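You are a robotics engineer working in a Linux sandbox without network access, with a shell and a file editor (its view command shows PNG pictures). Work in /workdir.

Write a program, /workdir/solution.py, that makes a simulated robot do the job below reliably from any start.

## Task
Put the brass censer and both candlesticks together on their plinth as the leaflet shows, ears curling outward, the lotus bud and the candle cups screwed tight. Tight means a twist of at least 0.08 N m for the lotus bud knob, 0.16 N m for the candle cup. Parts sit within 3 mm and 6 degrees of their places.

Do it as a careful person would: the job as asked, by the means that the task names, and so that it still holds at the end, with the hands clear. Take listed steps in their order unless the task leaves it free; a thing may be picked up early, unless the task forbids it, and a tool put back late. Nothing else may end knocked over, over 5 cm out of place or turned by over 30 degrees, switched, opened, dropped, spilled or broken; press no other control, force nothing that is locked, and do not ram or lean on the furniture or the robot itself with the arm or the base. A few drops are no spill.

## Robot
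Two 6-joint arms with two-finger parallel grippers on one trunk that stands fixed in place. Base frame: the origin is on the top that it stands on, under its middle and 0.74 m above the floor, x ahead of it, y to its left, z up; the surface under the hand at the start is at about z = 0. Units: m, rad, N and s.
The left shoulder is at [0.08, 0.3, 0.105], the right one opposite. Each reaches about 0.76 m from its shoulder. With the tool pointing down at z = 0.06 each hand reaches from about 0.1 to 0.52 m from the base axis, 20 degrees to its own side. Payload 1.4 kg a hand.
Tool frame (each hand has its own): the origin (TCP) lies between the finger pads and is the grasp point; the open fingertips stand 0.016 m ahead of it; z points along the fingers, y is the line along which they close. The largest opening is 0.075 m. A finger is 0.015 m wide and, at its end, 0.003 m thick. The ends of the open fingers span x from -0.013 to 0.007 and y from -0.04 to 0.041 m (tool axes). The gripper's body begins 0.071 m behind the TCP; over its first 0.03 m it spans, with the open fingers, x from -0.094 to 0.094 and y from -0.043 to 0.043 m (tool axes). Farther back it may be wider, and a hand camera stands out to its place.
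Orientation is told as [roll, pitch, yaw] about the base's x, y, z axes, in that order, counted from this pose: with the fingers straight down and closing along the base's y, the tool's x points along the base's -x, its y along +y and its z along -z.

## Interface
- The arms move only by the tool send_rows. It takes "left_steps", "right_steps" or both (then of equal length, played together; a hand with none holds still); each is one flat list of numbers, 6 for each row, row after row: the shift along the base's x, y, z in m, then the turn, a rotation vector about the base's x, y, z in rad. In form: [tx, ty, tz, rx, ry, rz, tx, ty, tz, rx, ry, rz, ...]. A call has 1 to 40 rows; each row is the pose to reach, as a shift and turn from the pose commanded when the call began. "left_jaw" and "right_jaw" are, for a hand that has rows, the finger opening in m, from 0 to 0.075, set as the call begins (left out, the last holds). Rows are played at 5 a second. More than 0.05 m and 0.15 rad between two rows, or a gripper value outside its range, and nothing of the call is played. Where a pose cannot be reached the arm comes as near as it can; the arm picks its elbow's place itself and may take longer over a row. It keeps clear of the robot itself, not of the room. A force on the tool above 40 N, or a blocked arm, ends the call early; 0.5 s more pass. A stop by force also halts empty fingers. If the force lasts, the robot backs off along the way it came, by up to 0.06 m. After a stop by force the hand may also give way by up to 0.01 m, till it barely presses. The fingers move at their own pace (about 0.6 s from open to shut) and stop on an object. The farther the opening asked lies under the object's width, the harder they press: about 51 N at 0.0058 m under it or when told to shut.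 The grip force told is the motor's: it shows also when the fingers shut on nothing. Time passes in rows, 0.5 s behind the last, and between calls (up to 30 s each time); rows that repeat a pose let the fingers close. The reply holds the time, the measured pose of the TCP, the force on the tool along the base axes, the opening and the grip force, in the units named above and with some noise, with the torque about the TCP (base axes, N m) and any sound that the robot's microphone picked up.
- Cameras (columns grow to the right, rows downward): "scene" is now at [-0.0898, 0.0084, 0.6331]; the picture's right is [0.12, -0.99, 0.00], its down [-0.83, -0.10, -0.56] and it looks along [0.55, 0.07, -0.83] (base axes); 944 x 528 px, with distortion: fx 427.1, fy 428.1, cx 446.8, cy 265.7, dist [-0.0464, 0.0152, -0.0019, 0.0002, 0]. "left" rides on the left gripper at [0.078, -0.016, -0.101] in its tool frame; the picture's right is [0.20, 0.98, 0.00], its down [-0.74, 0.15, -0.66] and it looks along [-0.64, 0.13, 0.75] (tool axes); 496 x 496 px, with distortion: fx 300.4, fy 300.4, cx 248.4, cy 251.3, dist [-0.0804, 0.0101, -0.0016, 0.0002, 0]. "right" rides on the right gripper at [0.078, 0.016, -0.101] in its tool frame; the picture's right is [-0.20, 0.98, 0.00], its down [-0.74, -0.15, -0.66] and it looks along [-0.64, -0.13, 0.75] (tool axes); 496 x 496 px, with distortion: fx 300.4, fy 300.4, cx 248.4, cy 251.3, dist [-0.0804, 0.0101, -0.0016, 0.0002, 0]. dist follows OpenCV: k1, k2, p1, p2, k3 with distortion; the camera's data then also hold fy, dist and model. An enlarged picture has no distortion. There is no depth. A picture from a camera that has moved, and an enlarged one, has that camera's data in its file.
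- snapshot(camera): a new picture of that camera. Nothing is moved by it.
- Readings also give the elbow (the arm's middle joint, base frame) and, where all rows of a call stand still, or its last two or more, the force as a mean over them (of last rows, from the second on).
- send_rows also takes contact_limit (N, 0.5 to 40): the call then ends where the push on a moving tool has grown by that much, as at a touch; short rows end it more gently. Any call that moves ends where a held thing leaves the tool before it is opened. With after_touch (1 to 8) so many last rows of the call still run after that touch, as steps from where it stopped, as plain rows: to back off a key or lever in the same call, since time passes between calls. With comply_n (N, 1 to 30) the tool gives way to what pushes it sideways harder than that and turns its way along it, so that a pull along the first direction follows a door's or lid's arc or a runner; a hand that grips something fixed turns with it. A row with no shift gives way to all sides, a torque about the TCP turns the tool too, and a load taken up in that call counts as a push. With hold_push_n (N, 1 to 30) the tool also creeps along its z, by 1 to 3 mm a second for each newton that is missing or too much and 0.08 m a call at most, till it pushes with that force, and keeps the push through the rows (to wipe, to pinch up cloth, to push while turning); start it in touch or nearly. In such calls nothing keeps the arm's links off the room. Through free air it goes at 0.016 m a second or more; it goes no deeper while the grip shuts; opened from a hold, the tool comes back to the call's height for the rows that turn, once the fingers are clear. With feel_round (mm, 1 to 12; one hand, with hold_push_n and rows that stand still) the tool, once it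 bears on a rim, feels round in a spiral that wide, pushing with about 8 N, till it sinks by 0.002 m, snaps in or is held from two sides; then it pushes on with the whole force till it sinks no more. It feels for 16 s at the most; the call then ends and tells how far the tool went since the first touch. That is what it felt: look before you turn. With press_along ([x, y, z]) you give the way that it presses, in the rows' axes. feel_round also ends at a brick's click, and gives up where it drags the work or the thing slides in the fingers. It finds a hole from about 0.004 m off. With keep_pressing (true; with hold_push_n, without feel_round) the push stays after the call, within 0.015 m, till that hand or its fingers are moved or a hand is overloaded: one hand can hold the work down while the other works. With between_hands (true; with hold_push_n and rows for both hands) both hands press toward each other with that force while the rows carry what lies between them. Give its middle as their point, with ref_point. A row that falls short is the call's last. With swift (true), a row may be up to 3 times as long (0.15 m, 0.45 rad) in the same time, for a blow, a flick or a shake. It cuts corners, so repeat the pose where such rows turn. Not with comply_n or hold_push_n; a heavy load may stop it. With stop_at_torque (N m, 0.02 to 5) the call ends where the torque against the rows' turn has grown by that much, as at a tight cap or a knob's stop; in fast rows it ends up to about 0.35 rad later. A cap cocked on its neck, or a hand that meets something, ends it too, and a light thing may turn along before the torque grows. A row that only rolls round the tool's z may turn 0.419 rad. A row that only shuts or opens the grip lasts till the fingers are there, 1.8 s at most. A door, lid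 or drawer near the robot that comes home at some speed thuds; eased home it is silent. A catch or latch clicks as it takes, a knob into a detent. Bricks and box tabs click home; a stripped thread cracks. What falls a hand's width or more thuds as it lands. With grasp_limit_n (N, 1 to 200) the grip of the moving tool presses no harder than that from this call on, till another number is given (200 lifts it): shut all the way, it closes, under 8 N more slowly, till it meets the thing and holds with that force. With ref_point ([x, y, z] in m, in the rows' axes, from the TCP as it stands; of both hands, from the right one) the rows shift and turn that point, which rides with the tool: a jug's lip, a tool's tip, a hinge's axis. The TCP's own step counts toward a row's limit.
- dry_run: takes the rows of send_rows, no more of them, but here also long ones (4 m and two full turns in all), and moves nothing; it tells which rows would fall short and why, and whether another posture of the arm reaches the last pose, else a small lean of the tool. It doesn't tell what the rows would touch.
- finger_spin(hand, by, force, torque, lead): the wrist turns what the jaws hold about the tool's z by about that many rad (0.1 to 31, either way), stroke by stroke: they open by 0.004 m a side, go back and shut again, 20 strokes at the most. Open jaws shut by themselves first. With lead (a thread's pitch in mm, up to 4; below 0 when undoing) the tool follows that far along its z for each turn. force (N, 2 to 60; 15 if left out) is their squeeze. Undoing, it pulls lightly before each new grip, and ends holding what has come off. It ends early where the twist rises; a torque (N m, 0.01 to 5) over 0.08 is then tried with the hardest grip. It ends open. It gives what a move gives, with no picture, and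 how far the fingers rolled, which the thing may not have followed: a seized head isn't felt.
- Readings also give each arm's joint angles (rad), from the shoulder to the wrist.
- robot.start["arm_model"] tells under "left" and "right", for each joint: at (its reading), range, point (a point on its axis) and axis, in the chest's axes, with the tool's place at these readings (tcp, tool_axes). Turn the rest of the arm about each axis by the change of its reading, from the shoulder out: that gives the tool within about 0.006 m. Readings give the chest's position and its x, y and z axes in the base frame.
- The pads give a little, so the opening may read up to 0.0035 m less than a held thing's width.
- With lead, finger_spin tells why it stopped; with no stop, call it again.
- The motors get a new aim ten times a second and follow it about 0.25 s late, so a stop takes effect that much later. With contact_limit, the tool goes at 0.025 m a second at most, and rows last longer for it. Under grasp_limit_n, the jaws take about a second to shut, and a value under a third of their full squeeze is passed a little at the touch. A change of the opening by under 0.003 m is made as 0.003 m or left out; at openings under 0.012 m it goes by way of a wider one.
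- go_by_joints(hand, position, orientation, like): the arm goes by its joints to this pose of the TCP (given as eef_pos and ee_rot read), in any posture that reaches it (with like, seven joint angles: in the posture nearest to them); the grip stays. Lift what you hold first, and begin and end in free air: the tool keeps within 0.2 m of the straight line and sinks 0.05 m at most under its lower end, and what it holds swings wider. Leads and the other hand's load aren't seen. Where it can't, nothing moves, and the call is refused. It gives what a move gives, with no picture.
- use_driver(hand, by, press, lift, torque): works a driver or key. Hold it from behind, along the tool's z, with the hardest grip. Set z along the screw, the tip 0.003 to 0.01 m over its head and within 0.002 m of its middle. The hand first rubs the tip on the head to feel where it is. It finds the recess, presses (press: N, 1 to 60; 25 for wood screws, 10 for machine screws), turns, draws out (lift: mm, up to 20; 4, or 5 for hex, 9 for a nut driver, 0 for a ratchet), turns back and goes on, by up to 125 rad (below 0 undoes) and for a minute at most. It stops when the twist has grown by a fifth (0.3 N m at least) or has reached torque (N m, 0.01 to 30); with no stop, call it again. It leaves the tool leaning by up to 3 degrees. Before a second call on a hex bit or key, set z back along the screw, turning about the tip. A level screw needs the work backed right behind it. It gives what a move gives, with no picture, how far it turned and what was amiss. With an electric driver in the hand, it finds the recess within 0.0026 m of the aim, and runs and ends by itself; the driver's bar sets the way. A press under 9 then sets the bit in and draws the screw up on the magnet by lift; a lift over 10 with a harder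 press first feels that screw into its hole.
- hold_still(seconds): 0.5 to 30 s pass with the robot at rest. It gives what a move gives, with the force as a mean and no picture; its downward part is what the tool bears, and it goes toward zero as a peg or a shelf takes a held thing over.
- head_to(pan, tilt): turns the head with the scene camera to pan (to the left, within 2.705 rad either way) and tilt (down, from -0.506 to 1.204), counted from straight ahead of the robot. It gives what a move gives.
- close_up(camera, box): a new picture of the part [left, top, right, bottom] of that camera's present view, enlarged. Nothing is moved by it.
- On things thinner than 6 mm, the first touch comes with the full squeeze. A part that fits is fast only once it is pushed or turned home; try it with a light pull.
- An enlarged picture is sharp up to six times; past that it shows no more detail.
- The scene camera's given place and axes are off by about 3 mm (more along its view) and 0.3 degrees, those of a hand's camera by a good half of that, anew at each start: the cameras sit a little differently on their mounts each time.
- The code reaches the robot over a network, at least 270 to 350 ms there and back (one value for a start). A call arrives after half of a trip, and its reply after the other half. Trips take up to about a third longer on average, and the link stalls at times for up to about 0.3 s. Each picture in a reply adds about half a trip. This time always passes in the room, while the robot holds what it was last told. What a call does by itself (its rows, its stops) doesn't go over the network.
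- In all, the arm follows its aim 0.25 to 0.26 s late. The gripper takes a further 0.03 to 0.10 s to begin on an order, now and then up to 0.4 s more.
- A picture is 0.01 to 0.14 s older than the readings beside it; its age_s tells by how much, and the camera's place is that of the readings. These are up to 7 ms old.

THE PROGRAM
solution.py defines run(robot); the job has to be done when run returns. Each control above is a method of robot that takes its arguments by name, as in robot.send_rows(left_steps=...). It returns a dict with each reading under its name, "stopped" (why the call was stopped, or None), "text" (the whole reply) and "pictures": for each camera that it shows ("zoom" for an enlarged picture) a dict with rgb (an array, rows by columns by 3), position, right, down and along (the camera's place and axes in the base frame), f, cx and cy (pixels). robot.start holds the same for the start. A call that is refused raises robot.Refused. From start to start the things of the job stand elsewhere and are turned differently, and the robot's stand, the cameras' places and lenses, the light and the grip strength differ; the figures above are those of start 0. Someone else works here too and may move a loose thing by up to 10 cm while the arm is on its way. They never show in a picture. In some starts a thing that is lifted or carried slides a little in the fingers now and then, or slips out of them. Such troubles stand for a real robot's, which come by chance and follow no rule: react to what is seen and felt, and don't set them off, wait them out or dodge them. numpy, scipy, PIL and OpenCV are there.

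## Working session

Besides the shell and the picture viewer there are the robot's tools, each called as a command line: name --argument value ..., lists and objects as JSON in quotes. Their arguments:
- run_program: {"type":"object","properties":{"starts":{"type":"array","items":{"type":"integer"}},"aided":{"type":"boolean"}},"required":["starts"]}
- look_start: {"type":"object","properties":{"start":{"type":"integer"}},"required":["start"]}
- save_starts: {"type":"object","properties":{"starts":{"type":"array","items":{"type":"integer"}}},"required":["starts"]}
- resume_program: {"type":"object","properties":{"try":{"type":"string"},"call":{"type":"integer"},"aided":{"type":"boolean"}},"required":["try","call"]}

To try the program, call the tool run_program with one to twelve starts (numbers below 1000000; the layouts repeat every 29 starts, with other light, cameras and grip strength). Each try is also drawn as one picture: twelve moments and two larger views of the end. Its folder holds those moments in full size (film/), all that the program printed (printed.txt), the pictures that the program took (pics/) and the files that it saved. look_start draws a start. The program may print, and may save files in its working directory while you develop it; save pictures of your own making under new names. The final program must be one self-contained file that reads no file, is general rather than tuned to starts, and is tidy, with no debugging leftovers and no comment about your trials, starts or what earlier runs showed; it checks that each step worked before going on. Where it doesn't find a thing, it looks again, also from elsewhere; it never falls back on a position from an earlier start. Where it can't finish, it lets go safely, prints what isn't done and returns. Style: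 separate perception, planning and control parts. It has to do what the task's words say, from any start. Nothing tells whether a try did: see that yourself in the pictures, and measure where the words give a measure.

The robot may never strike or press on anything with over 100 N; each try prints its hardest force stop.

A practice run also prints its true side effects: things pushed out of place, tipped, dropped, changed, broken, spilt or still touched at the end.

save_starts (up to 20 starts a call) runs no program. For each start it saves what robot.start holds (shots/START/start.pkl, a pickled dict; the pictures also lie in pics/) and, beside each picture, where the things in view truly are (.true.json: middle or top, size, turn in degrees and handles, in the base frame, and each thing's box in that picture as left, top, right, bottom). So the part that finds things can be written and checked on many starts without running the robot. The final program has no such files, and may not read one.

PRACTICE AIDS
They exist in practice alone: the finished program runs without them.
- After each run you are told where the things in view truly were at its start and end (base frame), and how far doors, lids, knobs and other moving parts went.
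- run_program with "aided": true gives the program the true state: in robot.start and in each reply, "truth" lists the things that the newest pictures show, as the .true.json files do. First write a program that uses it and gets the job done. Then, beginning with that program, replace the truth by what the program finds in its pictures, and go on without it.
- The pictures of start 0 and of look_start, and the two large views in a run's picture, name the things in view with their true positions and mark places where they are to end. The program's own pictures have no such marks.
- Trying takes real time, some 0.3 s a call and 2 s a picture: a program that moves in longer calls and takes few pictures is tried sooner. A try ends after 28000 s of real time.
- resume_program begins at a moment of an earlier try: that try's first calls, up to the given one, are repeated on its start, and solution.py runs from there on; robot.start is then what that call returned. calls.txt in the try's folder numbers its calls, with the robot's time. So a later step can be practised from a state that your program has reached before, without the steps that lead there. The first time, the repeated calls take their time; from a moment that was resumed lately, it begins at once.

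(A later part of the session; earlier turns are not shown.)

```bash
cd /workdir && cat src/00_head.py src/10_arm.py src/21_parts.py src/22_hand.py
```

```text
"""Assembles the brass altar set (censer and two candlesticks) on its plinth.

The file has five parts: geometry, models of the arms and the parts, perception,
planning, and control with the job itself. Lengths are in m, angles in rad, and
poses are 4x4 matrices in the base frame unless a name says otherwise.
"""
import collections
import contextlib
import copy
import functools
import itertools

import cv2
import numpy as np
import scipy.sparse as sparse
from scipy.linalg import block_diag
from scipy.ndimage import distance_transform_edt
from scipy.sparse.csgraph import dijkstra
from scipy.spatial import ConvexHull
from scipy.spatial.transform import Rotation

cv2.setNumThreads(1)

MM = 1e-3
DEG = np.pi / 180
SIDES = ("left", "right")
OTHER = {"left": "right", "right": "left"}
UP = np.array([0.0, 0.0, 1.0])


class Trouble(Exception):
    """A step did not work; the message says what was seen or felt."""


# =============================================================================
# Geometry
# =============================================================================

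def shift(x=0.0, y=0.0, z=0.0):
    pose = np.eye(4)
    pose[:3, 3] = x, y, z
    return pose


def turn(axis, angle):
    """Poses turned about coordinate axis 0, 1 or 2; angle may be an array."""
    angle = np.asarray(angle, float)
    pose = np.zeros(angle.shape + (4, 4))
    i, j = (axis + 1) % 3, (axis + 2) % 3
    pose[..., axis, axis] = pose[..., 3, 3] = 1
    pose[..., i, i] = pose[..., j, j] = np.cos(angle)
    pose[..., j, i] = np.sin(angle)
    pose[..., i, j] = -np.sin(angle)
    return pose


def make_pose(rotation, position):
    pose = np.eye(4)
    pose[:3, :3], pose[:3, 3] = rotation, position
    return pose


def inverse(pose):
    out = np.zeros_like(pose)
    out[..., :3, :3] = np.swapaxes(pose[..., :3, :3], -1, -2)
    out[..., :3, 3] = -np.einsum("...ij,...j->...i", out[..., :3, :3], pose[..., :3, 3])
    out[..., 3, 3] = 1
    return out


def apply(pose, points):
    """Points (n x 3) or one point, carried by one pose or by each of many."""
    points = np.asarray(points, float)
    if points.ndim == 1:
        return pose[..., :3, :3] @ points + pose[..., :3, 3]
    return points @ np.swapaxes(pose[..., :3, :3], -1, -2) + pose[..., None, :3, 3]


def rotation_of(vector):
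    return cv2.Rodrigues(np.asarray(vector, float))[0]


def nudge(pose, step):
    """The pose shifted by step[:3] and turned about its own origin by step[3:]."""
    return make_pose(rotation_of(step[3:]) @ pose[:3, :3], pose[:3, 3] + step[:3])


def difference(pose, origin):
    """The step that nudges origin onto pose."""
    spin = Rotation.from_matrix(pose[:3, :3] @ origin[:3, :3].T).as_rotvec()
    return np.r_[pose[:3, 3] - origin[:3, 3], spin]


def norm(vectors):
    return np.linalg.norm(vectors, axis=-1)


def unit(vectors):
    return vectors / np.maximum(norm(vectors), 1e-12)[..., None]


def wrap(angle):
    return (angle + np.pi) % (2 * np.pi) - np.pi


def yaw_of(pose):
    return np.arctan2(pose[1, 0], pose[0, 0])


def lean_of(pose):
    return np.arccos(np.clip(pose[2, 2], -1, 1))


def standing(x, y, z=0.0, yaw=0.0):
    return shift(x, y, z) @ turn(2, yaw)


FINGERS_DOWN = np.diag([-1.0, 1.0, -1.0, 1.0])


def tool_pose(position, heading, tilt):
    """A tool whose fingers close level and lean from straight down toward heading."""
    return shift(*position) @ turn(2, heading) @ turn(1, -tilt) @ FINGERS_DOWN


# =============================================================================
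# Models: the arms
# =============================================================================

JOINT_RANGE = np.array([[-2.583, 3.019], [-1.536, 2.059], [0.035, 3.054],
                        [-1.536, 1.536], [0.035, 3.107], [-2.059, 2.059]])
UPPER_ARM, FOREARM, FOREARM_RISE, WRIST, HAND, HAND_OFFSET = 0.264, 0.245, 0.06, 0.0739, 0.1663, 0.044
SHOULDER_HEIGHT, SHOULDER_OFFSET = 0.1051, 0.02
JOINT_AXES = (2, 1, 1, 1, 0, 2)
JOINT_STIFFNESS = np.array([80.0, 80.0, 80.0, 10.0, 10.0, 10.0])
GRAVITY = 9.81
LINK_MASSES = ((1, 1.47, (0, 0, 0.13)), (2, 0.98, (-0.04, 0, 0.12)), (3, 0.47, (0, 0, 0.04)),
               (4, 0.40, (0, 0, 0.02)), (5, 0.70, (0.01, 0, 0.08)))


class Arm:
    """Kinematics of one arm: as its motors tell it, and with its calibrated errors.

    The errors are a small shift and turn before each joint and at the tool,
    then each joint's give under load, then each joint's backlash.
    """

    ERROR_MEAN = np.r_[np.zeros(4), -0.9, np.zeros(37), [0, 0.04, 0.07, 0.21, 0.35, 0.3],
                       [0.14, 0.1, 0.1, 0.15, 0.12, 0.1]] * DEG

    def __init__(self, side):
        self.side = side
        self.sign = 1 if side == "left" else -1
        self.base = np.array([0.06, 0.3 * self.sign, SHOULDER_HEIGHT])
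        self.links = [shift(*self.base), shift(SHOULDER_OFFSET), shift(z=UPPER_ARM),
                      shift(-FOREARM_RISE, 0, FOREARM), shift(z=WRIST), shift(), shift(HAND_OFFSET, 0, HAND)]
        self.senses = np.array([-self.sign, 1, 1, 1, -self.sign, -self.sign])
        self.zeros = np.array([0, 0, 0, 0, np.pi / 2, 0])
        self.set_errors(self.ERROR_MEAN)

    @staticmethod
    def error_spread():
        links = np.tile(np.r_[[0.7 * MM] * 3, [0.25 * DEG] * 3], (7, 1))
        links[0] = [6 * MM] * 3 + [0.7 * DEG] * 3
        links[6] = [2 * MM] * 3 + [0.7 * DEG] * 3
        for joint, axis in enumerate(JOINT_AXES):
            links[joint, 3 + axis] = 1.5 * DEG
        return np.r_[links.ravel(), np.array([1e-3, 0.02, 0.04, 0.1, 0.15, 0.1]) * DEG, [0.04 * DEG] * 6]

    def set_errors(self, errors):
        self.errors = np.array(errors)
        self.true_links = [link @ nudge(np.eye(4), step)
                           for link, step in zip(self.links, self.errors[:42].reshape(7, 6))]

    def frames(self, q, links=None):
        """Each joint's frame after its turn, then the tool's; q may be n x 6."""
        links = links or self.links
        angles = (np.asarray(q) - self.zeros) * self.senses
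        frames, pose = [], np.eye(4)
        for joint, axis in enumerate(JOINT_AXES):
            pose = pose @ links[joint] @ turn(axis, angles[..., joint])
            frames.append(pose)
        return frames + [pose @ links[6]]

    def forward(self, q):
        return self.frames(q)[6]

    def backward(self, pose):
        """Joint angles for one pose or many; NaN where the arm is too short."""
        wrist = apply(pose, [-HAND_OFFSET, 0, -HAND]) - self.base
        heading = np.arctan2(wrist[..., 1], wrist[..., 0])
        local = turn(2, -heading) @ pose
        pitch = np.arctan2(local[..., 0, 2], local[..., 2, 2]) % (2 * np.pi)
        sway = np.arcsin(np.clip(-local[..., 1, 2], -1, 1))
        rest = turn(0, -sway) @ turn(1, -pitch) @ local
        out = norm(wrist[..., :2]) - SHOULDER_OFFSET - WRIST * np.sin(pitch)
        up = wrist[..., 2] - WRIST * np.cos(pitch)
        forearm = np.hypot(FOREARM, FOREARM_RISE)
        cosine = (out ** 2 + up ** 2 - UPPER_ARM ** 2 - forearm ** 2) / (2 * UPPER_ARM * forearm)
        bend = np.where(abs(cosine) < 0.985, np.arccos(np.clip(cosine, -1, 1)), np.nan)
        shoulder = np.arctan2(out, up) - np.arctan2(forearm * np.sin(bend), UPPER_ARM + forearm * cosine)
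        elbow = bend + np.arctan2(FOREARM_RISE, FOREARM)
        roll = np.arctan2(rest[..., 1, 0], rest[..., 0, 0])
        return np.stack([heading, shoulder, elbow, pitch - shoulder - elbow, sway, roll], -1) * self.senses + self.zeros

    @staticmethod
    def margin(q):
        """How far joint angles are from the nearest joint's end; negative if out of reach."""
        return np.nan_to_num(np.minimum(q - JOINT_RANGE[:, 0], JOINT_RANGE[:, 1] - q), nan=-1).min(-1)

    def joint_lines(self, frames):
        axes = np.stack([f[..., :3, a] * s for f, a, s in zip(frames, JOINT_AXES, self.senses)], -2)
        return axes, np.stack([f[..., :3, 3] for f in frames[:6]], -2)

    def jacobian(self, q, point=None):
        """Step of the tool (or of a point on it) for each joint's turn, 6 x 6."""
        frames = self.frames(q)
        axes, origins = self.joint_lines(frames)
        point = frames[6][:3, 3] if point is None else point
        return np.r_[np.cross(axes, point - origins).T, axes.T]

    def lead(self, q, point, force, moment=0.0):
        """How far each motor's aim has to lead it, to exert a force at a point in the tool's frame."""
        frames = self.frames(q)
        axes, origins = self.joint_lines(frames)
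        levers = apply(frames[6], point)[..., None, :] - origins
        moments = np.cross(levers, np.asarray(force)[..., None, :]) + moment
        return (moments * axes).sum(-1) / JOINT_STIFFNESS

    def load_terms(self, q, lag, payload):
        """Gravity's torque on each joint, and the side of its backlash that it rests on."""
        frames = self.frames(q)
        axes, origins = self.joint_lines(frames)
        torque = np.zeros(np.shape(q))
        for link, mass, middle in LINK_MASSES + ((6, payload, (0, 0, 0)),):
            lever = apply(frames[link], middle)[..., None, :] - origins
            moments = GRAVITY * np.expand_dims(mass, -1) * np.cross(lever, axes)[..., 2]
            torque[..., :link + 1] += moments[..., :link + 1]
        rest = np.tanh(torque / 0.06)
        rest[..., 0] = lag
        return torque, rest

    def true_frames(self, q, lag=0.0, payload=0.0):
        """Frames with the errors. lag (-1 to 1) is where the first joint lies in its backlash."""
        torque, rest = self.load_terms(q, lag, payload)
        return self.frames(q + self.errors[42:48] * torque + self.errors[48:] * rest, self.true_links)

    def true_pose(self, q, lag=0.0, payload=0.0):
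        return self.true_frames(q, lag, payload)[6]

    def solve(self, pose, lag=0.0, payload=0.0, rounds=4):
        """Motor angles that truly bring the tool to one pose or many; NaN if none do."""
        q = goal = self.backward(pose)
        for _ in range(rounds):
            q = q + wrap(goal - self.backward(self.true_pose(q, lag, payload)))
        return q

    def error_jacobian(self, q, lag, point):
        """Step of a point on the tool for each of the error terms."""
        frames = self.true_frames(q, lag)
        columns = []
        for parent, link in zip([np.eye(4)] + frames[:6], self.true_links):
            frame = parent @ link
            axes = parent[:3, :3].T
            columns += [np.c_[axes, np.zeros((3, 3))], np.c_[np.cross(axes, point - frame[:3, 3]), axes]]
        by_joint = self.jacobian(q, point).T
        columns += [by_joint * term[:, None] for term in self.load_terms(q, lag, 0.0)]
        return np.vstack(columns).T


def rounded_board(length, width, bottom, top, radius, count):
    """A board with rounded edges, in count pieces along x."""
    layers = ((0, 2, 1), (2, 0, 1), (2, 2, 0), (0.85, 0.85, 0.42))
    corners = np.concatenate([block(length - a * radius, width - b * radius, (bottom + c * radius, top - c * radius))[0].corners
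                              for a, b, c in layers])
    cuts = np.linspace(-length / 2, length / 2, count + 1) * MM
    return [Piece(np.c_[np.clip(corners[:, 0], *span), corners[:, 1:]], "wood") for span in zip(cuts, cuts[1:])]


PLINTH_TOP = 20.5 * MM
RING_OFFSET = 131.7 * MM
SOCKET_OFFSET = 52.5 * MM
THREAD, PITCH = 6.2 * MM, 1 * MM

PLINTH = Shape("plinth", rounded_board(360, 110, 8, 20.5, 2.3, 7) + block(334, 70, (20.5, 25), "wood", None), np.pi)
STAND = Shape("censer stand",
              block(80, 56, (0, 7.5)) + block(66.8, 44.6, (7.5, 12.5))
              + lathe([(20.4, 12.5), (13.3, 22), (12, 28), (13.9, 36), (22, 43), (22, 45)]) + block(23.8, 13.4, (45, 55)),
              np.pi, 0.37, [Hold((0, 0, 44), 44, 13)])
BOWL = Shape("censer bowl",
             block(37, 31, (0, 10))
             + lathe([(21, 10), (27.1, 15), (35.8, 20), (42.4, 31), (43.5, 38), (42.6, 47), (35.4, 58), (25, 65)], give=0.02)
             + lathe([(27.9, 65), (27.9, 75)]) + block((43, 61.4), 15.7, (28, 51.5)) + block((-61.4, -43), 15.7, (28, 51.5)),
             np.pi, 0.55, [Hold((0, 0, 70), 55.8, 3.5)])
LID = Shape("censer lid",
            lathe([(23, 0), (23, 7), (28.5, 7), (28.5, 15)])
            + lathe([(28.5, 15), (24.6, 20.4), (19.3, 26.4), (14.9, 30.3), (10, 32)], give=0.02)
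            + lathe([(10, 32), (10, 35), (3, 35), (3, 42), (2, 43)]),
            0, 0.15, [Hold((0, 0, 11), 57, 4)])
KNOB = Shape("lotus bud",
             lathe([(10.5, 0), (10.5, 3), (7, 6), (7, 9)])
             + lathe([(7, 9), (11.4, 14), (12, 19), (10.2, 27), (5, 35), (0.9, 40)], give=0.04),
             0, 0.05, [Hold((0, 0, 18), 24, 8)])
EAR = Shape("censer ear",
            block(9.5, 8, (0, 23.5)) + disc(20.2, 75.8, 9.5, 8)
            + bar([(-4.8, 23.5, 4.8, 23.5), (-3, 36, 8.2, 37), (-5, 52, 7.6, 51), (-3.6, 63, 9.7, 59),
                   (0.3, 72.5, 12.4, 64), (7, 79.2, 15, 65.9), (14.5, 84, 18, 67.5)], 7.6),
            2 * np.pi, 0.06,
            [Hold((2.4, 0, 36), 8, 7, 180), Hold((2, 0, 55), 8, 9, 180), Hold((20, 0, 75.5), 10, 8, 180),
             Hold((2, 0, 38), 12.5, 5, 180, 90, 0.3), Hold((1.5, 0, 49), 13, 6, 180, 90, 0.2),
             Hold((1.5, 0, 49), 13, 2.5, 180, 90, 0.6)])
FOOT = Shape("candlestick foot",
             lathe([(29.2, 0), (29.2, 6.2), (11.4, 24.5), (11.4, 35.7)])
             + lathe([(3, 35.7), (3, 147), (2, 148)], "steel"),
             0, 0.27, [Hold((0, 0, z), 6, 12) for z in (70, 100, 125)] + [Hold((0, 0, 30), 23, 4, cost=0.5)])
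STEM = Shape("fluted stem",
             lathe([(13.5, 0), (13.5, 3), (10.2, 5.8)])
             + lathe([(10.2, 5.8), (16.5, 12), (17.8, 18), (17.4, 24), (14.6, 31), (9.4, 40.8)], give=0.03)
             + lathe([(9.4, 40.8), (9.4, 44.4), (12, 47), (12, 50)]),
             0, 0.16, [Hold((0, 0, 48.5), 24, 9), Hold((0, 0, 20), 35.6, 7, cost=0.6)])
PAN = Shape("drip pan", lathe([(12, 0), (40, 3.3), (40, 5), (11.5, 5), (11.5, 16)]),
            0, 0.15, [Hold((0, 0, 11), 23, 4)])
NECK = Shape("plain neck",
             lathe([(12.5, 0), (12.5, 3), (8.5, 6), (8.5, 16), (11.5, 19), (8.5, 22), (8.5, 32), (12.5, 35), (12.5, 38)]),
             0, 0.08, [Hold((0, 0, 36.5), 25, 13), Hold((0, 0, 21), 24, 7, cost=0.6)])
CUP = Shape("candle cup", lathe([(11.5, 0), (11.5, 3), (9, 5), (9, 8.5), (13.5, 13.5), (13.7, 28), (17, 32), (17, 34)]),
            0, 0.08, [Hold((0, 0, 33), 34, 12), Hold((0, 0, 26), 33, 7, cost=0.6)])
EAR_POST = Shape("ear block", block(56, 32, (0, 5), "wood") + block(25, 24, (5, 26), "wood"), np.pi)
POST = Shape("camera post", lathe([(66, 0), (66, 34)], "robot", None, 12)
             + block((-76, 41), 82, (30, 700), "robot", None))
PARTS = (STAND, BOWL, LID, KNOB, EAR, FOOT, STEM, PAN, NECK, CUP)


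def solid(*layers):
    """A convex grey piece from layers of (z, x span, y span) in mm."""
    return [Piece(np.array([(x, y, z) for z, xs, ys in layers for x in xs for y in ys]) * MM, "robot", None)]


def strut(start, end, width):
    """A square bar between two points in mm."""
    along = unit(np.subtract(end, start))
    across = unit(np.cross(along, [0.1, 1, 0.1]))
    spokes = np.array([across, np.cross(along, across)]) * width / 2
    corners = [tip + a * spokes[0] + b * spokes[1] for tip in (start, end) for a in (-1, 1) for b in (-1, 1)]
    return [Piece(np.array(corners) * MM, "robot", None)]


def finger(sign):
    """One finger in the tool's frame with the jaws shut."""
    def out(thickness):
        return 0, sign * thickness
    pieces = (solid((15, (-6, 6.5), out(3)), (-20, (-35, 6.5), out(14)))
              + solid((-20, (-35, 6.5), out(14)), (-42, (-60, 6.5), out(21)))
              + solid((-42, (-60, 6.5), out(21)), (-57, (-98, 6.5), out(27)), (-66, (-98, 6.5), out(27))))
    return Shape("finger", pieces, gap=5 * MM)


LENS, LENS_AXIS = np.array([78, -16, -101]) * MM, np.array([-0.64, 0.13, 0.75])


def palm(sign):
    """The gripper's body, with the camera on its bracket, in the tool's frame."""
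    lens = LENS * [1, sign, 1] / MM
    back = lens - 12 * LENS_AXIS * [1, sign, 1]
    motor = lathe([(30, -200), (30, -95)], "robot", None, 12)[0]
    motor.corners[:, 0] -= HAND_OFFSET
    return Shape("palm", solid((-60, (-100, 7), (-43, 43)), (-95, (-95, 3), (-43, 43))) + [motor]
                 + strut(lens, 2 * back - lens, 24) + strut(back, np.array([-20, 0, -125]), 10), gap=9 * MM)


FINGERS = {sign: finger(sign) for sign in (-1, 1)}
PALMS = {"left": palm(1), "right": palm(-1)}
LIMBS = [Shape(name, sum((block(*spans, "robot", None) for spans in boxes), []), gap=20 * MM) for name, boxes in (
    ("shoulder", [((-35, 52), 80, (-105, 35))]),
    ("upper arm", [(66, 80, (-33, 60)), (60, 54, (60, 215)), (68, 84, (215, 298))]),
    ("forearm", [((-75, 35), 84, (-33, 35)), ((-98, -24), 64, (0, 180)), ((-96, -24), 74, (180, 278))]),
    ("wrist", [((-33, 32), 74, (-32, 108)), ((-97, -33), 66, (38, 106))]))]


def hand_bodies(side, tool, width):
    return [Body(FINGERS[sign], tool @ shift(y=sign * width / 2)) for sign in (-1, 1)] + [Body(PALMS[side], tool)]


def robot_bodies(side, frames, width):
    """The bodies of one arm at these joint frames and jaw opening."""
    return hand_bodies(side, frames[6], width) + [Body(shape, frame) for shape, frame in zip(LIMBS, frames)]
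```

```bash
cd /workdir && cat src/50_plan.py src/55_grasp.py
```

```text
# =============================================================================
# Planning: ways that keep clear
# =============================================================================

FAR = 0.04
JOINT_WEIGHTS = np.array([0.35, 0.3, 0.3, 0.18, 0.15, 0.07])
POST_BODY = Body(POST, np.eye(4))


def gaps_between(movers, bodies):
    """Least distance from moving groups of points to bodies, for each of n cases; FAR at most.

    A mover is (n poses, cluster, allowance). A body's pose is one pose, or one for each case.
    """
    middles = np.array([apply(poses, cluster[0]) for poses, cluster, _ in movers])
    radii = np.array([cluster[1] for _, cluster, _ in movers])[:, None]
    gaps = np.full(middles.shape[1], FAR)
    for body in bodies:
        back = inverse(body.pose)
        local = np.einsum("...ij,...j->...i", back[..., :3, :3], middles) + back[..., :3, 3]
        near = norm(local - np.clip(local, body.shape.low, body.shape.high)) - radii < gaps
        for index in np.flatnonzero(near.any(1)):
            poses, (_, _, points), allowance = movers[index]
            cases = np.flatnonzero(near[index] & (gaps > 0))
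            relative = (back if back.ndim == 2 else back[cases]) @ poses[cases]
            gaps[cases] = np.minimum(gaps[cases], body.shape.distance(apply(relative, points)).min(1) + allowance)
    return gaps


def hand_movers(side, tools, width):
    """The fingertips, and the rest of the hand, as movers."""
    fingers = [(tools @ shift(y=sign * width / 2), FINGERS[sign].clusters) for sign in (-1, 1)]
    return ([(poses, clusters[0], 2.5 * MM) for poses, clusters in fingers],
            [(poses, cluster, MM) for poses, clusters in fingers for cluster in clusters[1:]]
            + [(tools, cluster, -MM) for cluster in PALMS[side].clusters])


def clearance(arm, q, width, obstacles, grip=None, brushed=(), floor=0.0):
    """Least gap between the arm (with what it grips) and everything else, for each row of q.

    The fingertips may come near brushed bodies. The hand has to stay above floor. Gaps to the
    shoulders and upper arms count for less, as the robot keeps a margin there.
    """
    frames = arm.frames(q, arm.true_links)
    tips, hand = hand_movers(arm.side, frames[6], width)
    load = [(frames[6] @ grip.pose, grip.part.shape.clusters[0], 0.0)] if grip else []
    limbs = [(frames[joint], cluster, -4 * MM) for joint in (1, 2, 3) for cluster in LIMBS[joint].clusters]
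    stout = [body for body in obstacles if body.shape in LIMBS[:2]]
    gaps = np.minimum(gaps_between(tips + hand + load + limbs, [POST_BODY] + [b for b in obstacles if b not in stout]),
                      gaps_between(tips + hand + load, stout + [Body(LIMBS[j], frames[j]) for j in (0, 1)]) ** 2 / FAR)
    gaps = np.minimum(gaps, gaps_between(limbs, stout))
    if brushed:
        gaps = np.minimum(gaps, gaps_between(hand, brushed))
    for movers, level in ((tips + hand + load, floor), (limbs, 0.0)):
        for poses, (middle, radius, points), allowance in movers:
            low = np.flatnonzero(apply(poses, middle)[:, 2] - radius - level < gaps)
            heights = poses[low, 2, :3] @ points.T + poses[low, 2, 3:] - level
            gaps[low] = np.minimum(gaps[low], heights.min(1, initial=1) + allowance)
    return gaps


class Router:
    """Finds a way for one arm through joint space that keeps clear of obstacles.

    If both ends have the hand above floor, it stays there all the way.
    """

    ROUNDS = ((22 * MM, 0, 0), (22 * MM, 50, 0.5), (16 * MM, 60, 1), (13 * MM, 60, 1), (10 * MM, 80, 1.5), (7 * MM, 120, 2))

    def __init__(self, arm, start, goal, width, obstacles, grip=None, floor=0.0):
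        self.arm, self.grip, self.ends = arm, grip, np.array([start, goal])
        floor *= clearance(arm, self.ends, width, [], grip, floor=floor).min() > 0.01
        self.gaps = lambda q: clearance(arm, q, width, obstacles, grip, floor=floor)
        self.end_gaps, self.end_points = self.gaps(self.ends), arm.forward(self.ends)[:, :3, 3]

    def clear(self, q, wanted):
        """Which postures keep the wanted gap; less will do near the two ends."""
        away = norm(self.arm.forward(q)[:, None, :3, 3] - self.end_points)
        return self.gaps(q) >= np.minimum(wanted, (0.8 * self.end_gaps - MM + 0.15 * away).min(1))

    def clear_lines(self, starts, ends, wanted):
        """Which straight ways are clear; each is tried ever more finely."""
        good, pieces = np.ones(len(starts), bool), 2
        lengths = (abs(ends - starts) * JOINT_WEIGHTS).sum(1)
        while len(live := np.flatnonzero(good & (lengths > 0.007 * pieces))):
            shares = np.arange(1, pieces, 2)[:, None, None] / pieces
            q = starts[live] + shares * (ends - starts)[live]
            good[live] = self.clear(q.reshape(-1, 6), wanted).reshape(q.shape[:2]).all(0)
            pieces *= 2
        return good

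    def lengths(self, nodes):
        """Cost of the way between any two postures; tipping a heavy load counts too."""
        lengths = norm((nodes[:, None] - nodes) * JOINT_WEIGHTS) + 0.03
        if self.grip:
            downs = (self.arm.forward(nodes) @ self.grip.pose)[:, 2, :3]
            tipping = np.minimum(norm(downs - downs[0]), norm(downs - downs[1])) * self.grip.part.shape.mass
            lengths += tipping[:, None] + tipping
        return lengths

    def route(self, rng):
        """The corners of the way after its start; None if none is found."""
        nodes, good, hemmed_in = self.ends, np.zeros((2, 2), bool), self.ends
        for wanted, count, wildness in self.ROUNDS:
            fresh = np.r_[waypoints_between(self.arm, self.ends, count, wildness, rng),
                          waypoints_near(self.arm, self.ends, count // 3, rng),
                          waypoints_near(self.arm, hemmed_in, int(count * (wildness > 0.5)), rng, wildness)]
            nodes = np.r_[nodes, fresh[self.clear(fresh, wanted)]] if len(fresh) else nodes
            lengths, good = self.lengths(nodes), np.pad(good, (0, len(nodes) - len(good)))
            tried = good | np.eye(len(nodes), dtype=bool)
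            for attempt in range(5):
                far, before = dijkstra(sparse.csr_matrix(lengths * good), indices=[0, 1], return_predecessors=True)
                guess = np.where(np.isfinite(far), far, lengths[:2] + 1)
                through = guess[0][:, None] + lengths + guess[1]
                through[tried | (np.isinf(far[0])[:, None] & np.isinf(far[1]))] = np.inf
                order = np.argsort(through, axis=None)[:70]
                first, second = np.unravel_index(order[through.flat[order] < far[0, 1]], through.shape)
                if attempt == 4 or not len(first):
                    break
                tried[first, second] = tried[second, first] = True
                good[first, second] = good[second, first] = self.clear_lines(nodes[first], nodes[second], wanted)
            if np.isfinite(far[0, 1]):
                route = [before[1, 0]]
                while route[-1] != 1:
                    route.append(before[1, route[-1]])
                return nodes[route]
            hemmed_in = nodes[min(np.isfinite(far), key=np.sum)]
        return None


def waypoints_near(arm, postures, count, rng, wildness=0.0):
    """Random postures a little above or behind given ones; the wilder, the more they unfold and vary."""
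    tools = arm.forward(postures[rng.integers(0, len(postures), count)])
    tools[:, :3, 3] += (rng.normal(size=(count, 3)) * 0.015 + np.outer(rng.uniform(0, 0.07, count), UP)
                        - tools[:, :3, 2] * rng.uniform(-0.01, 0.05, (count, 1)))
    outward = tools[:, :2, 3] - arm.base[:2]
    tools[:, :2, 3] += unit(outward) * (0.3 - norm(outward))[:, None] * rng.uniform(0, 0.4 * wildness, (count, 1))
    q = arm.backward(tools) + rng.normal(size=(count, 6)) * rng.uniform(0, 0.1 * wildness, (count, 1))
    return q[arm.margin(q) > 0.02]


def waypoints_between(arm, ends, count, wildness, rng):
    """Random postures, most of them above the ends of a way or above the way itself."""
    share = np.clip(rng.uniform(-0.7, 1.7, (count * 3, 1)), 0, 1)
    tools = arm.forward(ends[0] + share * (ends[1] - ends[0]))
    lift = rng.uniform(0.1, 1, count * 3)
    tools[:, 2, 3] += lift * np.maximum(0.2 + 0.12 * wildness - tools[:, 2, 3], 0.1 * wildness)
    outward = tools[:, :2, 3] - arm.base[:2]
    inward = np.maximum(norm(outward) - 0.22, 0) * np.maximum(rng.uniform(-1, 1, count * 3), 0) * min(2 * wildness, 1)
    tools[:, :2, 3] += rng.normal(size=(count * 3, 2)) * 0.03 * wildness - unit(outward) * inward[:, None]
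    q = arm.backward(tools)
    q[:, 3] = np.minimum(q[:, 3], JOINT_RANGE[3, 1] - 0.12)
    q[:, 3] -= rng.uniform(0, 0.4 * wildness, count * 3) * rng.integers(0, 2, count * 3)
    return q[arm.margin(q) > 0.08][:count]


# =============================================================================
# Planning: grasps
# =============================================================================

LEAST_GAP = 4 * MM
JOINT_MARGIN = 0.035
BACK_OFF = 40 * MM
HOVER = 8 * MM
AZIMUTH_STEP = AZIMUTHS[1]


def strain(arm, q, gaps, strict=1.0):
    """A cost that grows as gaps get narrow and joints near their ends."""
    margin = arm.margin(q)
    cost = (6 * MM / np.maximum(gaps, MM)) ** 2 + 0.04 / np.maximum(margin, 0.01) + 0.1 * q[..., 5] ** 2
    return np.where((gaps >= strict * LEAST_GAP) & (margin >= strict * JOINT_MARGIN), cost, np.inf)


def clockwise(costs, steps):
    """For each azimuth (the last axis), the costs of it and of the next steps clockwise."""
    return np.array([np.roll(costs, step, -1) for step in range(steps + 1)])


class Spot:
    """A pose that a part is taken from or put at, with what each arm can do there.

    The part goes straight up from it by rise. others gives for each side the bodies of the
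    other arm. At a seat the part may be turned to any way in which it looks the same, and
    the hand must be able to give a screwed part its first turn.
    """

    def __init__(self, shape, pose, rise, things, others, seat=None, part=None, shunned=()):
        self.shape, self.pose, self.rise, self.seat, self.part, self.shunned = shape, pose, rise, seat, part, shunned
        self.brushed = [body for body in things if body.shape.holds and norm(body.pose[:2, 3] - pose[:2, 3]) < 0.01]
        self.obstacles = {side: [b for b in things if b not in self.brushed] + others[side] for side in SIDES}
        self.screwed = bool(seat and seat.twist)
        every = max(1, round(shape.period / AZIMUTH_STEP)) if seat else len(AZIMUTHS)
        self.turns = np.arange(0, len(AZIMUTHS), every)
        self.tables = {}

    def gaps(self, arm, q, hold, opened):
        return clearance(arm, q, hold.opening if opened else hold.width, self.obstacles[arm.side], None,
                         self.brushed + [Body(self.shape, self.pose)] * opened)

    def costs(self, arm, hold, tools, strict=1.0):
        """Cost of taking or leaving the part with each tool pose; inf where it can't be done.

        The shut hand goes straight up, and the open hand backs off along its fingers, at least half the way.
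        """
        stages = [(tools, True), (shift(z=self.rise) @ tools, False), (tools @ shift(z=-BACK_OFF / 2), True)]
        stages += [(shift(z=height) @ tools, False) for height in np.arange(0.02, self.rise - 0.005, 0.025)]
        stages += [(tools @ shift(z=-BACK_OFF), True)]
        costs = np.where(tools[:, 2, 2] < -0.2, 0.0, np.inf)
        for poses, _ in stages[:3]:
            live = np.flatnonzero(costs < np.inf)
            costs[live[arm.margin(arm.backward(poses[live])) < -0.1]] = np.inf
        for poses, opened in stages:
            live, own = np.flatnonzero(costs < np.inf), np.full(len(costs), np.inf)
            q = arm.solve(poses[live], rounds=2)
            reached = arm.margin(q) >= 0
            if reached.any():
                own[live[reached]] = strain(arm, q[reached], self.gaps(arm, q[reached], hold, opened), strict)
            costs = np.maximum(costs, np.minimum(own, 3) if poses is stages[-1][0] else own)
        weight = np.cross(self.pose[:3, :3] @ (self.shape.centre - hold.point), self.shape.mass * GRAVITY * UP)
        costs += np.nan_to_num(10 * abs(tools[:, :3, 1] @ weight))
        if self.seat:
            sight = unit(apply(inverse(tools), self.pose[:3, 3]) - LENS * [1, arm.sign, 1]) @ (LENS_AXIS * [1, arm.sign, 1])
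            costs += np.nan_to_num(np.arccos(np.minimum(sight, 1)) / (27 * DEG)) ** 6
        for tool in self.shunned:
            costs += 3 * (norm(tools[:, :3, 3] - tool[:3, 3]) + 0.05 * abs(tools - tool)[:, :3, :3].max((1, 2)) < 0.03)
        return costs

    def with_first_turn(self, costs):
        """Costs by azimuth, with those of going on clockwise from there if the part is screwed."""
        if not self.screwed:
            return costs
        return np.min([clockwise(costs, steps).max(0) + extra for steps, extra in ((2, 3), (4, 0.4), (7, 0))], 0)

    def table(self, arm):
        """Cost of each grasp, by hold, lean and azimuth."""
        if arm.side not in self.tables:
            costs = np.array([hold.cost + self.costs(arm, hold, (self.pose @ grasps).reshape(-1, 4, 4))
                              for hold, grasps in zip(self.shape.holds, self.shape.grasps)])
            costs = self.with_first_turn(costs.reshape(self.shape.grasps.shape[:3]))
            self.tables[arm.side] = (np.min([np.roll(costs, -k, 2) for k in self.turns], 0)
                                     + 0.25 * (LEANS[:, None] - 27 * DEG) ** 2)
        return self.tables[arm.side]

    def grasp(self, side, costs, flat_index):
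        index = np.unravel_index(flat_index, costs.shape)
        return Grasp(side, self.shape.holds[index[0]], self.shape.grasps[index], costs[index])

    def grasps(self, arm):
        """All grasps that work here."""
        costs = self.table(arm)
        return [self.grasp(arm.side, costs, index) for index in np.flatnonzero(np.isfinite(costs))]

    def spin_for(self, arm, grip):
        """The best turn of a gripped part here, and how far the hand can go on clockwise; None if none works."""
        costs = self.costs(arm, grip.hold, self.pose @ turn(2, AZIMUTHS) @ inverse(grip.pose), strict=0.4)
        reach = np.cumprod(np.isfinite(clockwise(costs, 8)), 0).sum(0) - 1
        total = self.with_first_turn(costs)
        best = self.turns[total[self.turns].argmin()]
        return (AZIMUTHS[best], reach[best] * AZIMUTH_STEP) if np.isfinite(total[best]) else None


class Grasp:
    """A way for one hand to grip a part; pose is the tool's in the part's frame."""

    def __init__(self, side, hold, pose, cost=0.0):
        self.side, self.hold, self.pose, self.cost = side, hold, pose, cost


def direct_grasp(arms, source, target):
    """The cheapest grasp that serves at both spots; None if there is none."""
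    grasps = []
    for side, arm in arms.items():
        near = max(norm(spot.pose[:2, 3] - arm.base[:2]) for spot in (source, target)) < 0.74
        if near and np.isfinite(source.table(arm)).any():
            costs = source.table(arm) + target.table(arm)
            grasps.append(source.grasp(side, costs, costs.argmin()))
    return cheapest(grasps)


def cheapest(choices):
    return min((c for c in choices if c and np.isfinite(c.cost)), key=lambda choice: choice.cost, default=None)


class Stroke:
    """A way to turn a seated part: a grasp at azimuth 0, and the azimuths to come in at, begin at and end at."""

    def __init__(self, grasp, entry, begin, end, cost):
        self.grasp, self.entry, self.begin, self.end, self.cost = grasp, entry, begin, end, cost


def best_stroke(arm, spot, press, longest):
    """The best stroke of one arm that can press down with press (N), of longest steps at most."""
    hold, grasps = spot.shape.holds[0], spot.shape.grasps[0]
    tools = (spot.pose @ grasps).reshape(-1, 4, 4)
    q = arm.solve(tools, rounds=2)
    live = np.flatnonzero((arm.margin(q) > 0) & (tools[:, 2, 2] < -0.2))
    if not len(live):
        return None
    q = q[live]
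    aims = q + arm.lead(q, np.zeros(3), -press * UP)
    robot = [body for body in spot.obstacles[arm.side] if body.shape.look == "robot"]
    pressable = (arm.margin(aims) > 0.015) & (clearance(arm, aims, hold.width, robot) > 2 * LEAST_GAP)
    costs = np.full(len(tools), np.inf)
    costs[live] = np.where(pressable, strain(arm, q, spot.gaps(arm, q, hold, True)), np.inf)
    costs, entries = costs.reshape(grasps.shape[:2]), spot.costs(arm, hold, tools).reshape(grasps.shape[:2])
    strokes = []
    for steps in range(2, longest + 1):
        ways_in = clockwise(entries, steps)
        total = clockwise(costs, steps).max(0) + 0.3 * ways_in.min(0) + 2 * LEANS[:, None] ** 2 + 25 / steps
        lean, begin = np.unravel_index(total.argmin(), total.shape)
        azimuths = (begin - np.array([ways_in[:, lean, begin].argmin(), 0, steps])) * AZIMUTH_STEP
        strokes.append(Stroke(Grasp(arm.side, hold, grasps[lean, 0]), *azimuths, total.min()))
    return cheapest(strokes)


class Handover:
    """A part passes from one hand to the other, with the giving tool at a pose in the air."""

    def __init__(self, giving, taking, tool, cost):
        self.giving, self.taking, self.tool, self.cost = giving, taking, tool, cost


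def hand_gaps(pairs):
    """Least gaps between two hands at one part, as the second comes in and the first leaves."""
    gaps = np.empty(len(pairs))
    for holds in {(a.hold, b.hold) for a, b in pairs}:
        chosen = [i for i, (a, b) in enumerate(pairs) if (a.hold, b.hold) == holds]
        first, second = (np.array([pairs[i][k].pose for i in chosen]) for k in (0, 1))
        giver, taker = pairs[0][0].side, pairs[0][1].side
        stages = [stage for back in (shift(), shift(z=-BACK_OFF / 2), shift(z=-BACK_OFF))
                  for stage in ((first, holds[0].width, second @ back, holds[1].opening),
                                (first @ back, holds[0].opening, second, holds[1].width))]
        gaps[chosen] = np.min([gaps_between(sum(hand_movers(taker, b, b_width), []), hand_bodies(giver, a, a_width))
                               for a, a_width, b, b_width in stages], 0)
    return gaps


def free_grasps(shape, side):
    """All grasps of a part in the air in which only the fingertips come near it."""
    grasps = []
    for hold, poses in zip(shape.holds, shape.grasps):
        poses = poses[:, hold.fits].reshape(-1, 4, 4)
        gaps = np.min([gaps_between(hand_movers(side, poses @ shift(z=-back), hold.opening)[1], [Body(shape, shift())])
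                       for back in (0, BACK_OFF / 2)], 0)
        grasps += [Grasp(side, hold, pose, hold.cost + (6 * MM / gap) ** 2) for pose, gap in zip(poses, gaps) if gap > LEAST_GAP]
    return grasps


def roomy_pairs(givings, takings, rng):
    """Some pairs of grasps that leave room for both hands, with their costs; the cheapest first."""
    pairs = list(itertools.product(givings, takings))
    pairs = [pairs[i] for i in rng.permutation(len(pairs))[:1000]]
    return sorted([(a, b, a.cost + b.cost + (10 * MM / gap) ** 2) for (a, b), gap in zip(pairs, hand_gaps(pairs))
                   if gap > 1.5 * LEAST_GAP], key=lambda pair: pair[2])


def handovers(arms, givings, takings, things, rng):
    """Some handovers that work, from giving grasps to taking ones."""
    pairs = roomy_pairs(givings, takings, rng)[:60]
    if not pairs:
        return []
    giver, taker = arms[pairs[0][0].side], arms[pairs[0][1].side]
    q = rng.uniform([0.3, -0.7, 0.9, -0.6, 0.5, -1.8], [1.4, 0.6, 2.4, 1.4, 2.6, 1.8], (30000, 6))
    tools = giver.forward(q)
    q = q[(abs(tools[:, :3, 3] - [0.33, 0, 0.28]) < [0.1, 0.13, 0.06]).all(1) & (tools[:, 2, 2] < 0.2)]
    which = rng.integers(0, len(pairs), len(q))
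    tools = giver.frames(q, giver.true_links)[6]
    reaching = tools @ np.array([inverse(a.pose) @ b.pose for a, b, _ in pairs])[which]
    margins = np.min([arm.margin(arm.solve(poses @ shift(z=-back), rounds=1))
                      for arm, poses in ((giver, tools), (taker, reaching)) for back in (0, BACK_OFF)], 0)
    costs = np.array([cost for _, _, cost in pairs])[which] + 0.3 / np.maximum(margins, 1e-3) + reaching[:, 2, 2]
    kept = [i for i in np.argsort(costs)[:80] if margins[i] > 0.12]
    if not kept:
        return []
    q, other = q[kept], taker.solve(reaching[kept], rounds=2)
    for arm, own, far_arm, far in ((giver, q, taker, other), (taker, other, giver, q)):
        limbs = robot_bodies(far_arm.side, far_arm.frames(far, far_arm.true_links), 0.0)[3:]
        costs[kept] += strain(arm, own, clearance(arm, own, 0.03, things + limbs) / 3)
    return [Handover(*pairs[which[i]][:2], tools[i], costs[i]) for i in kept if np.isfinite(costs[i])]
```

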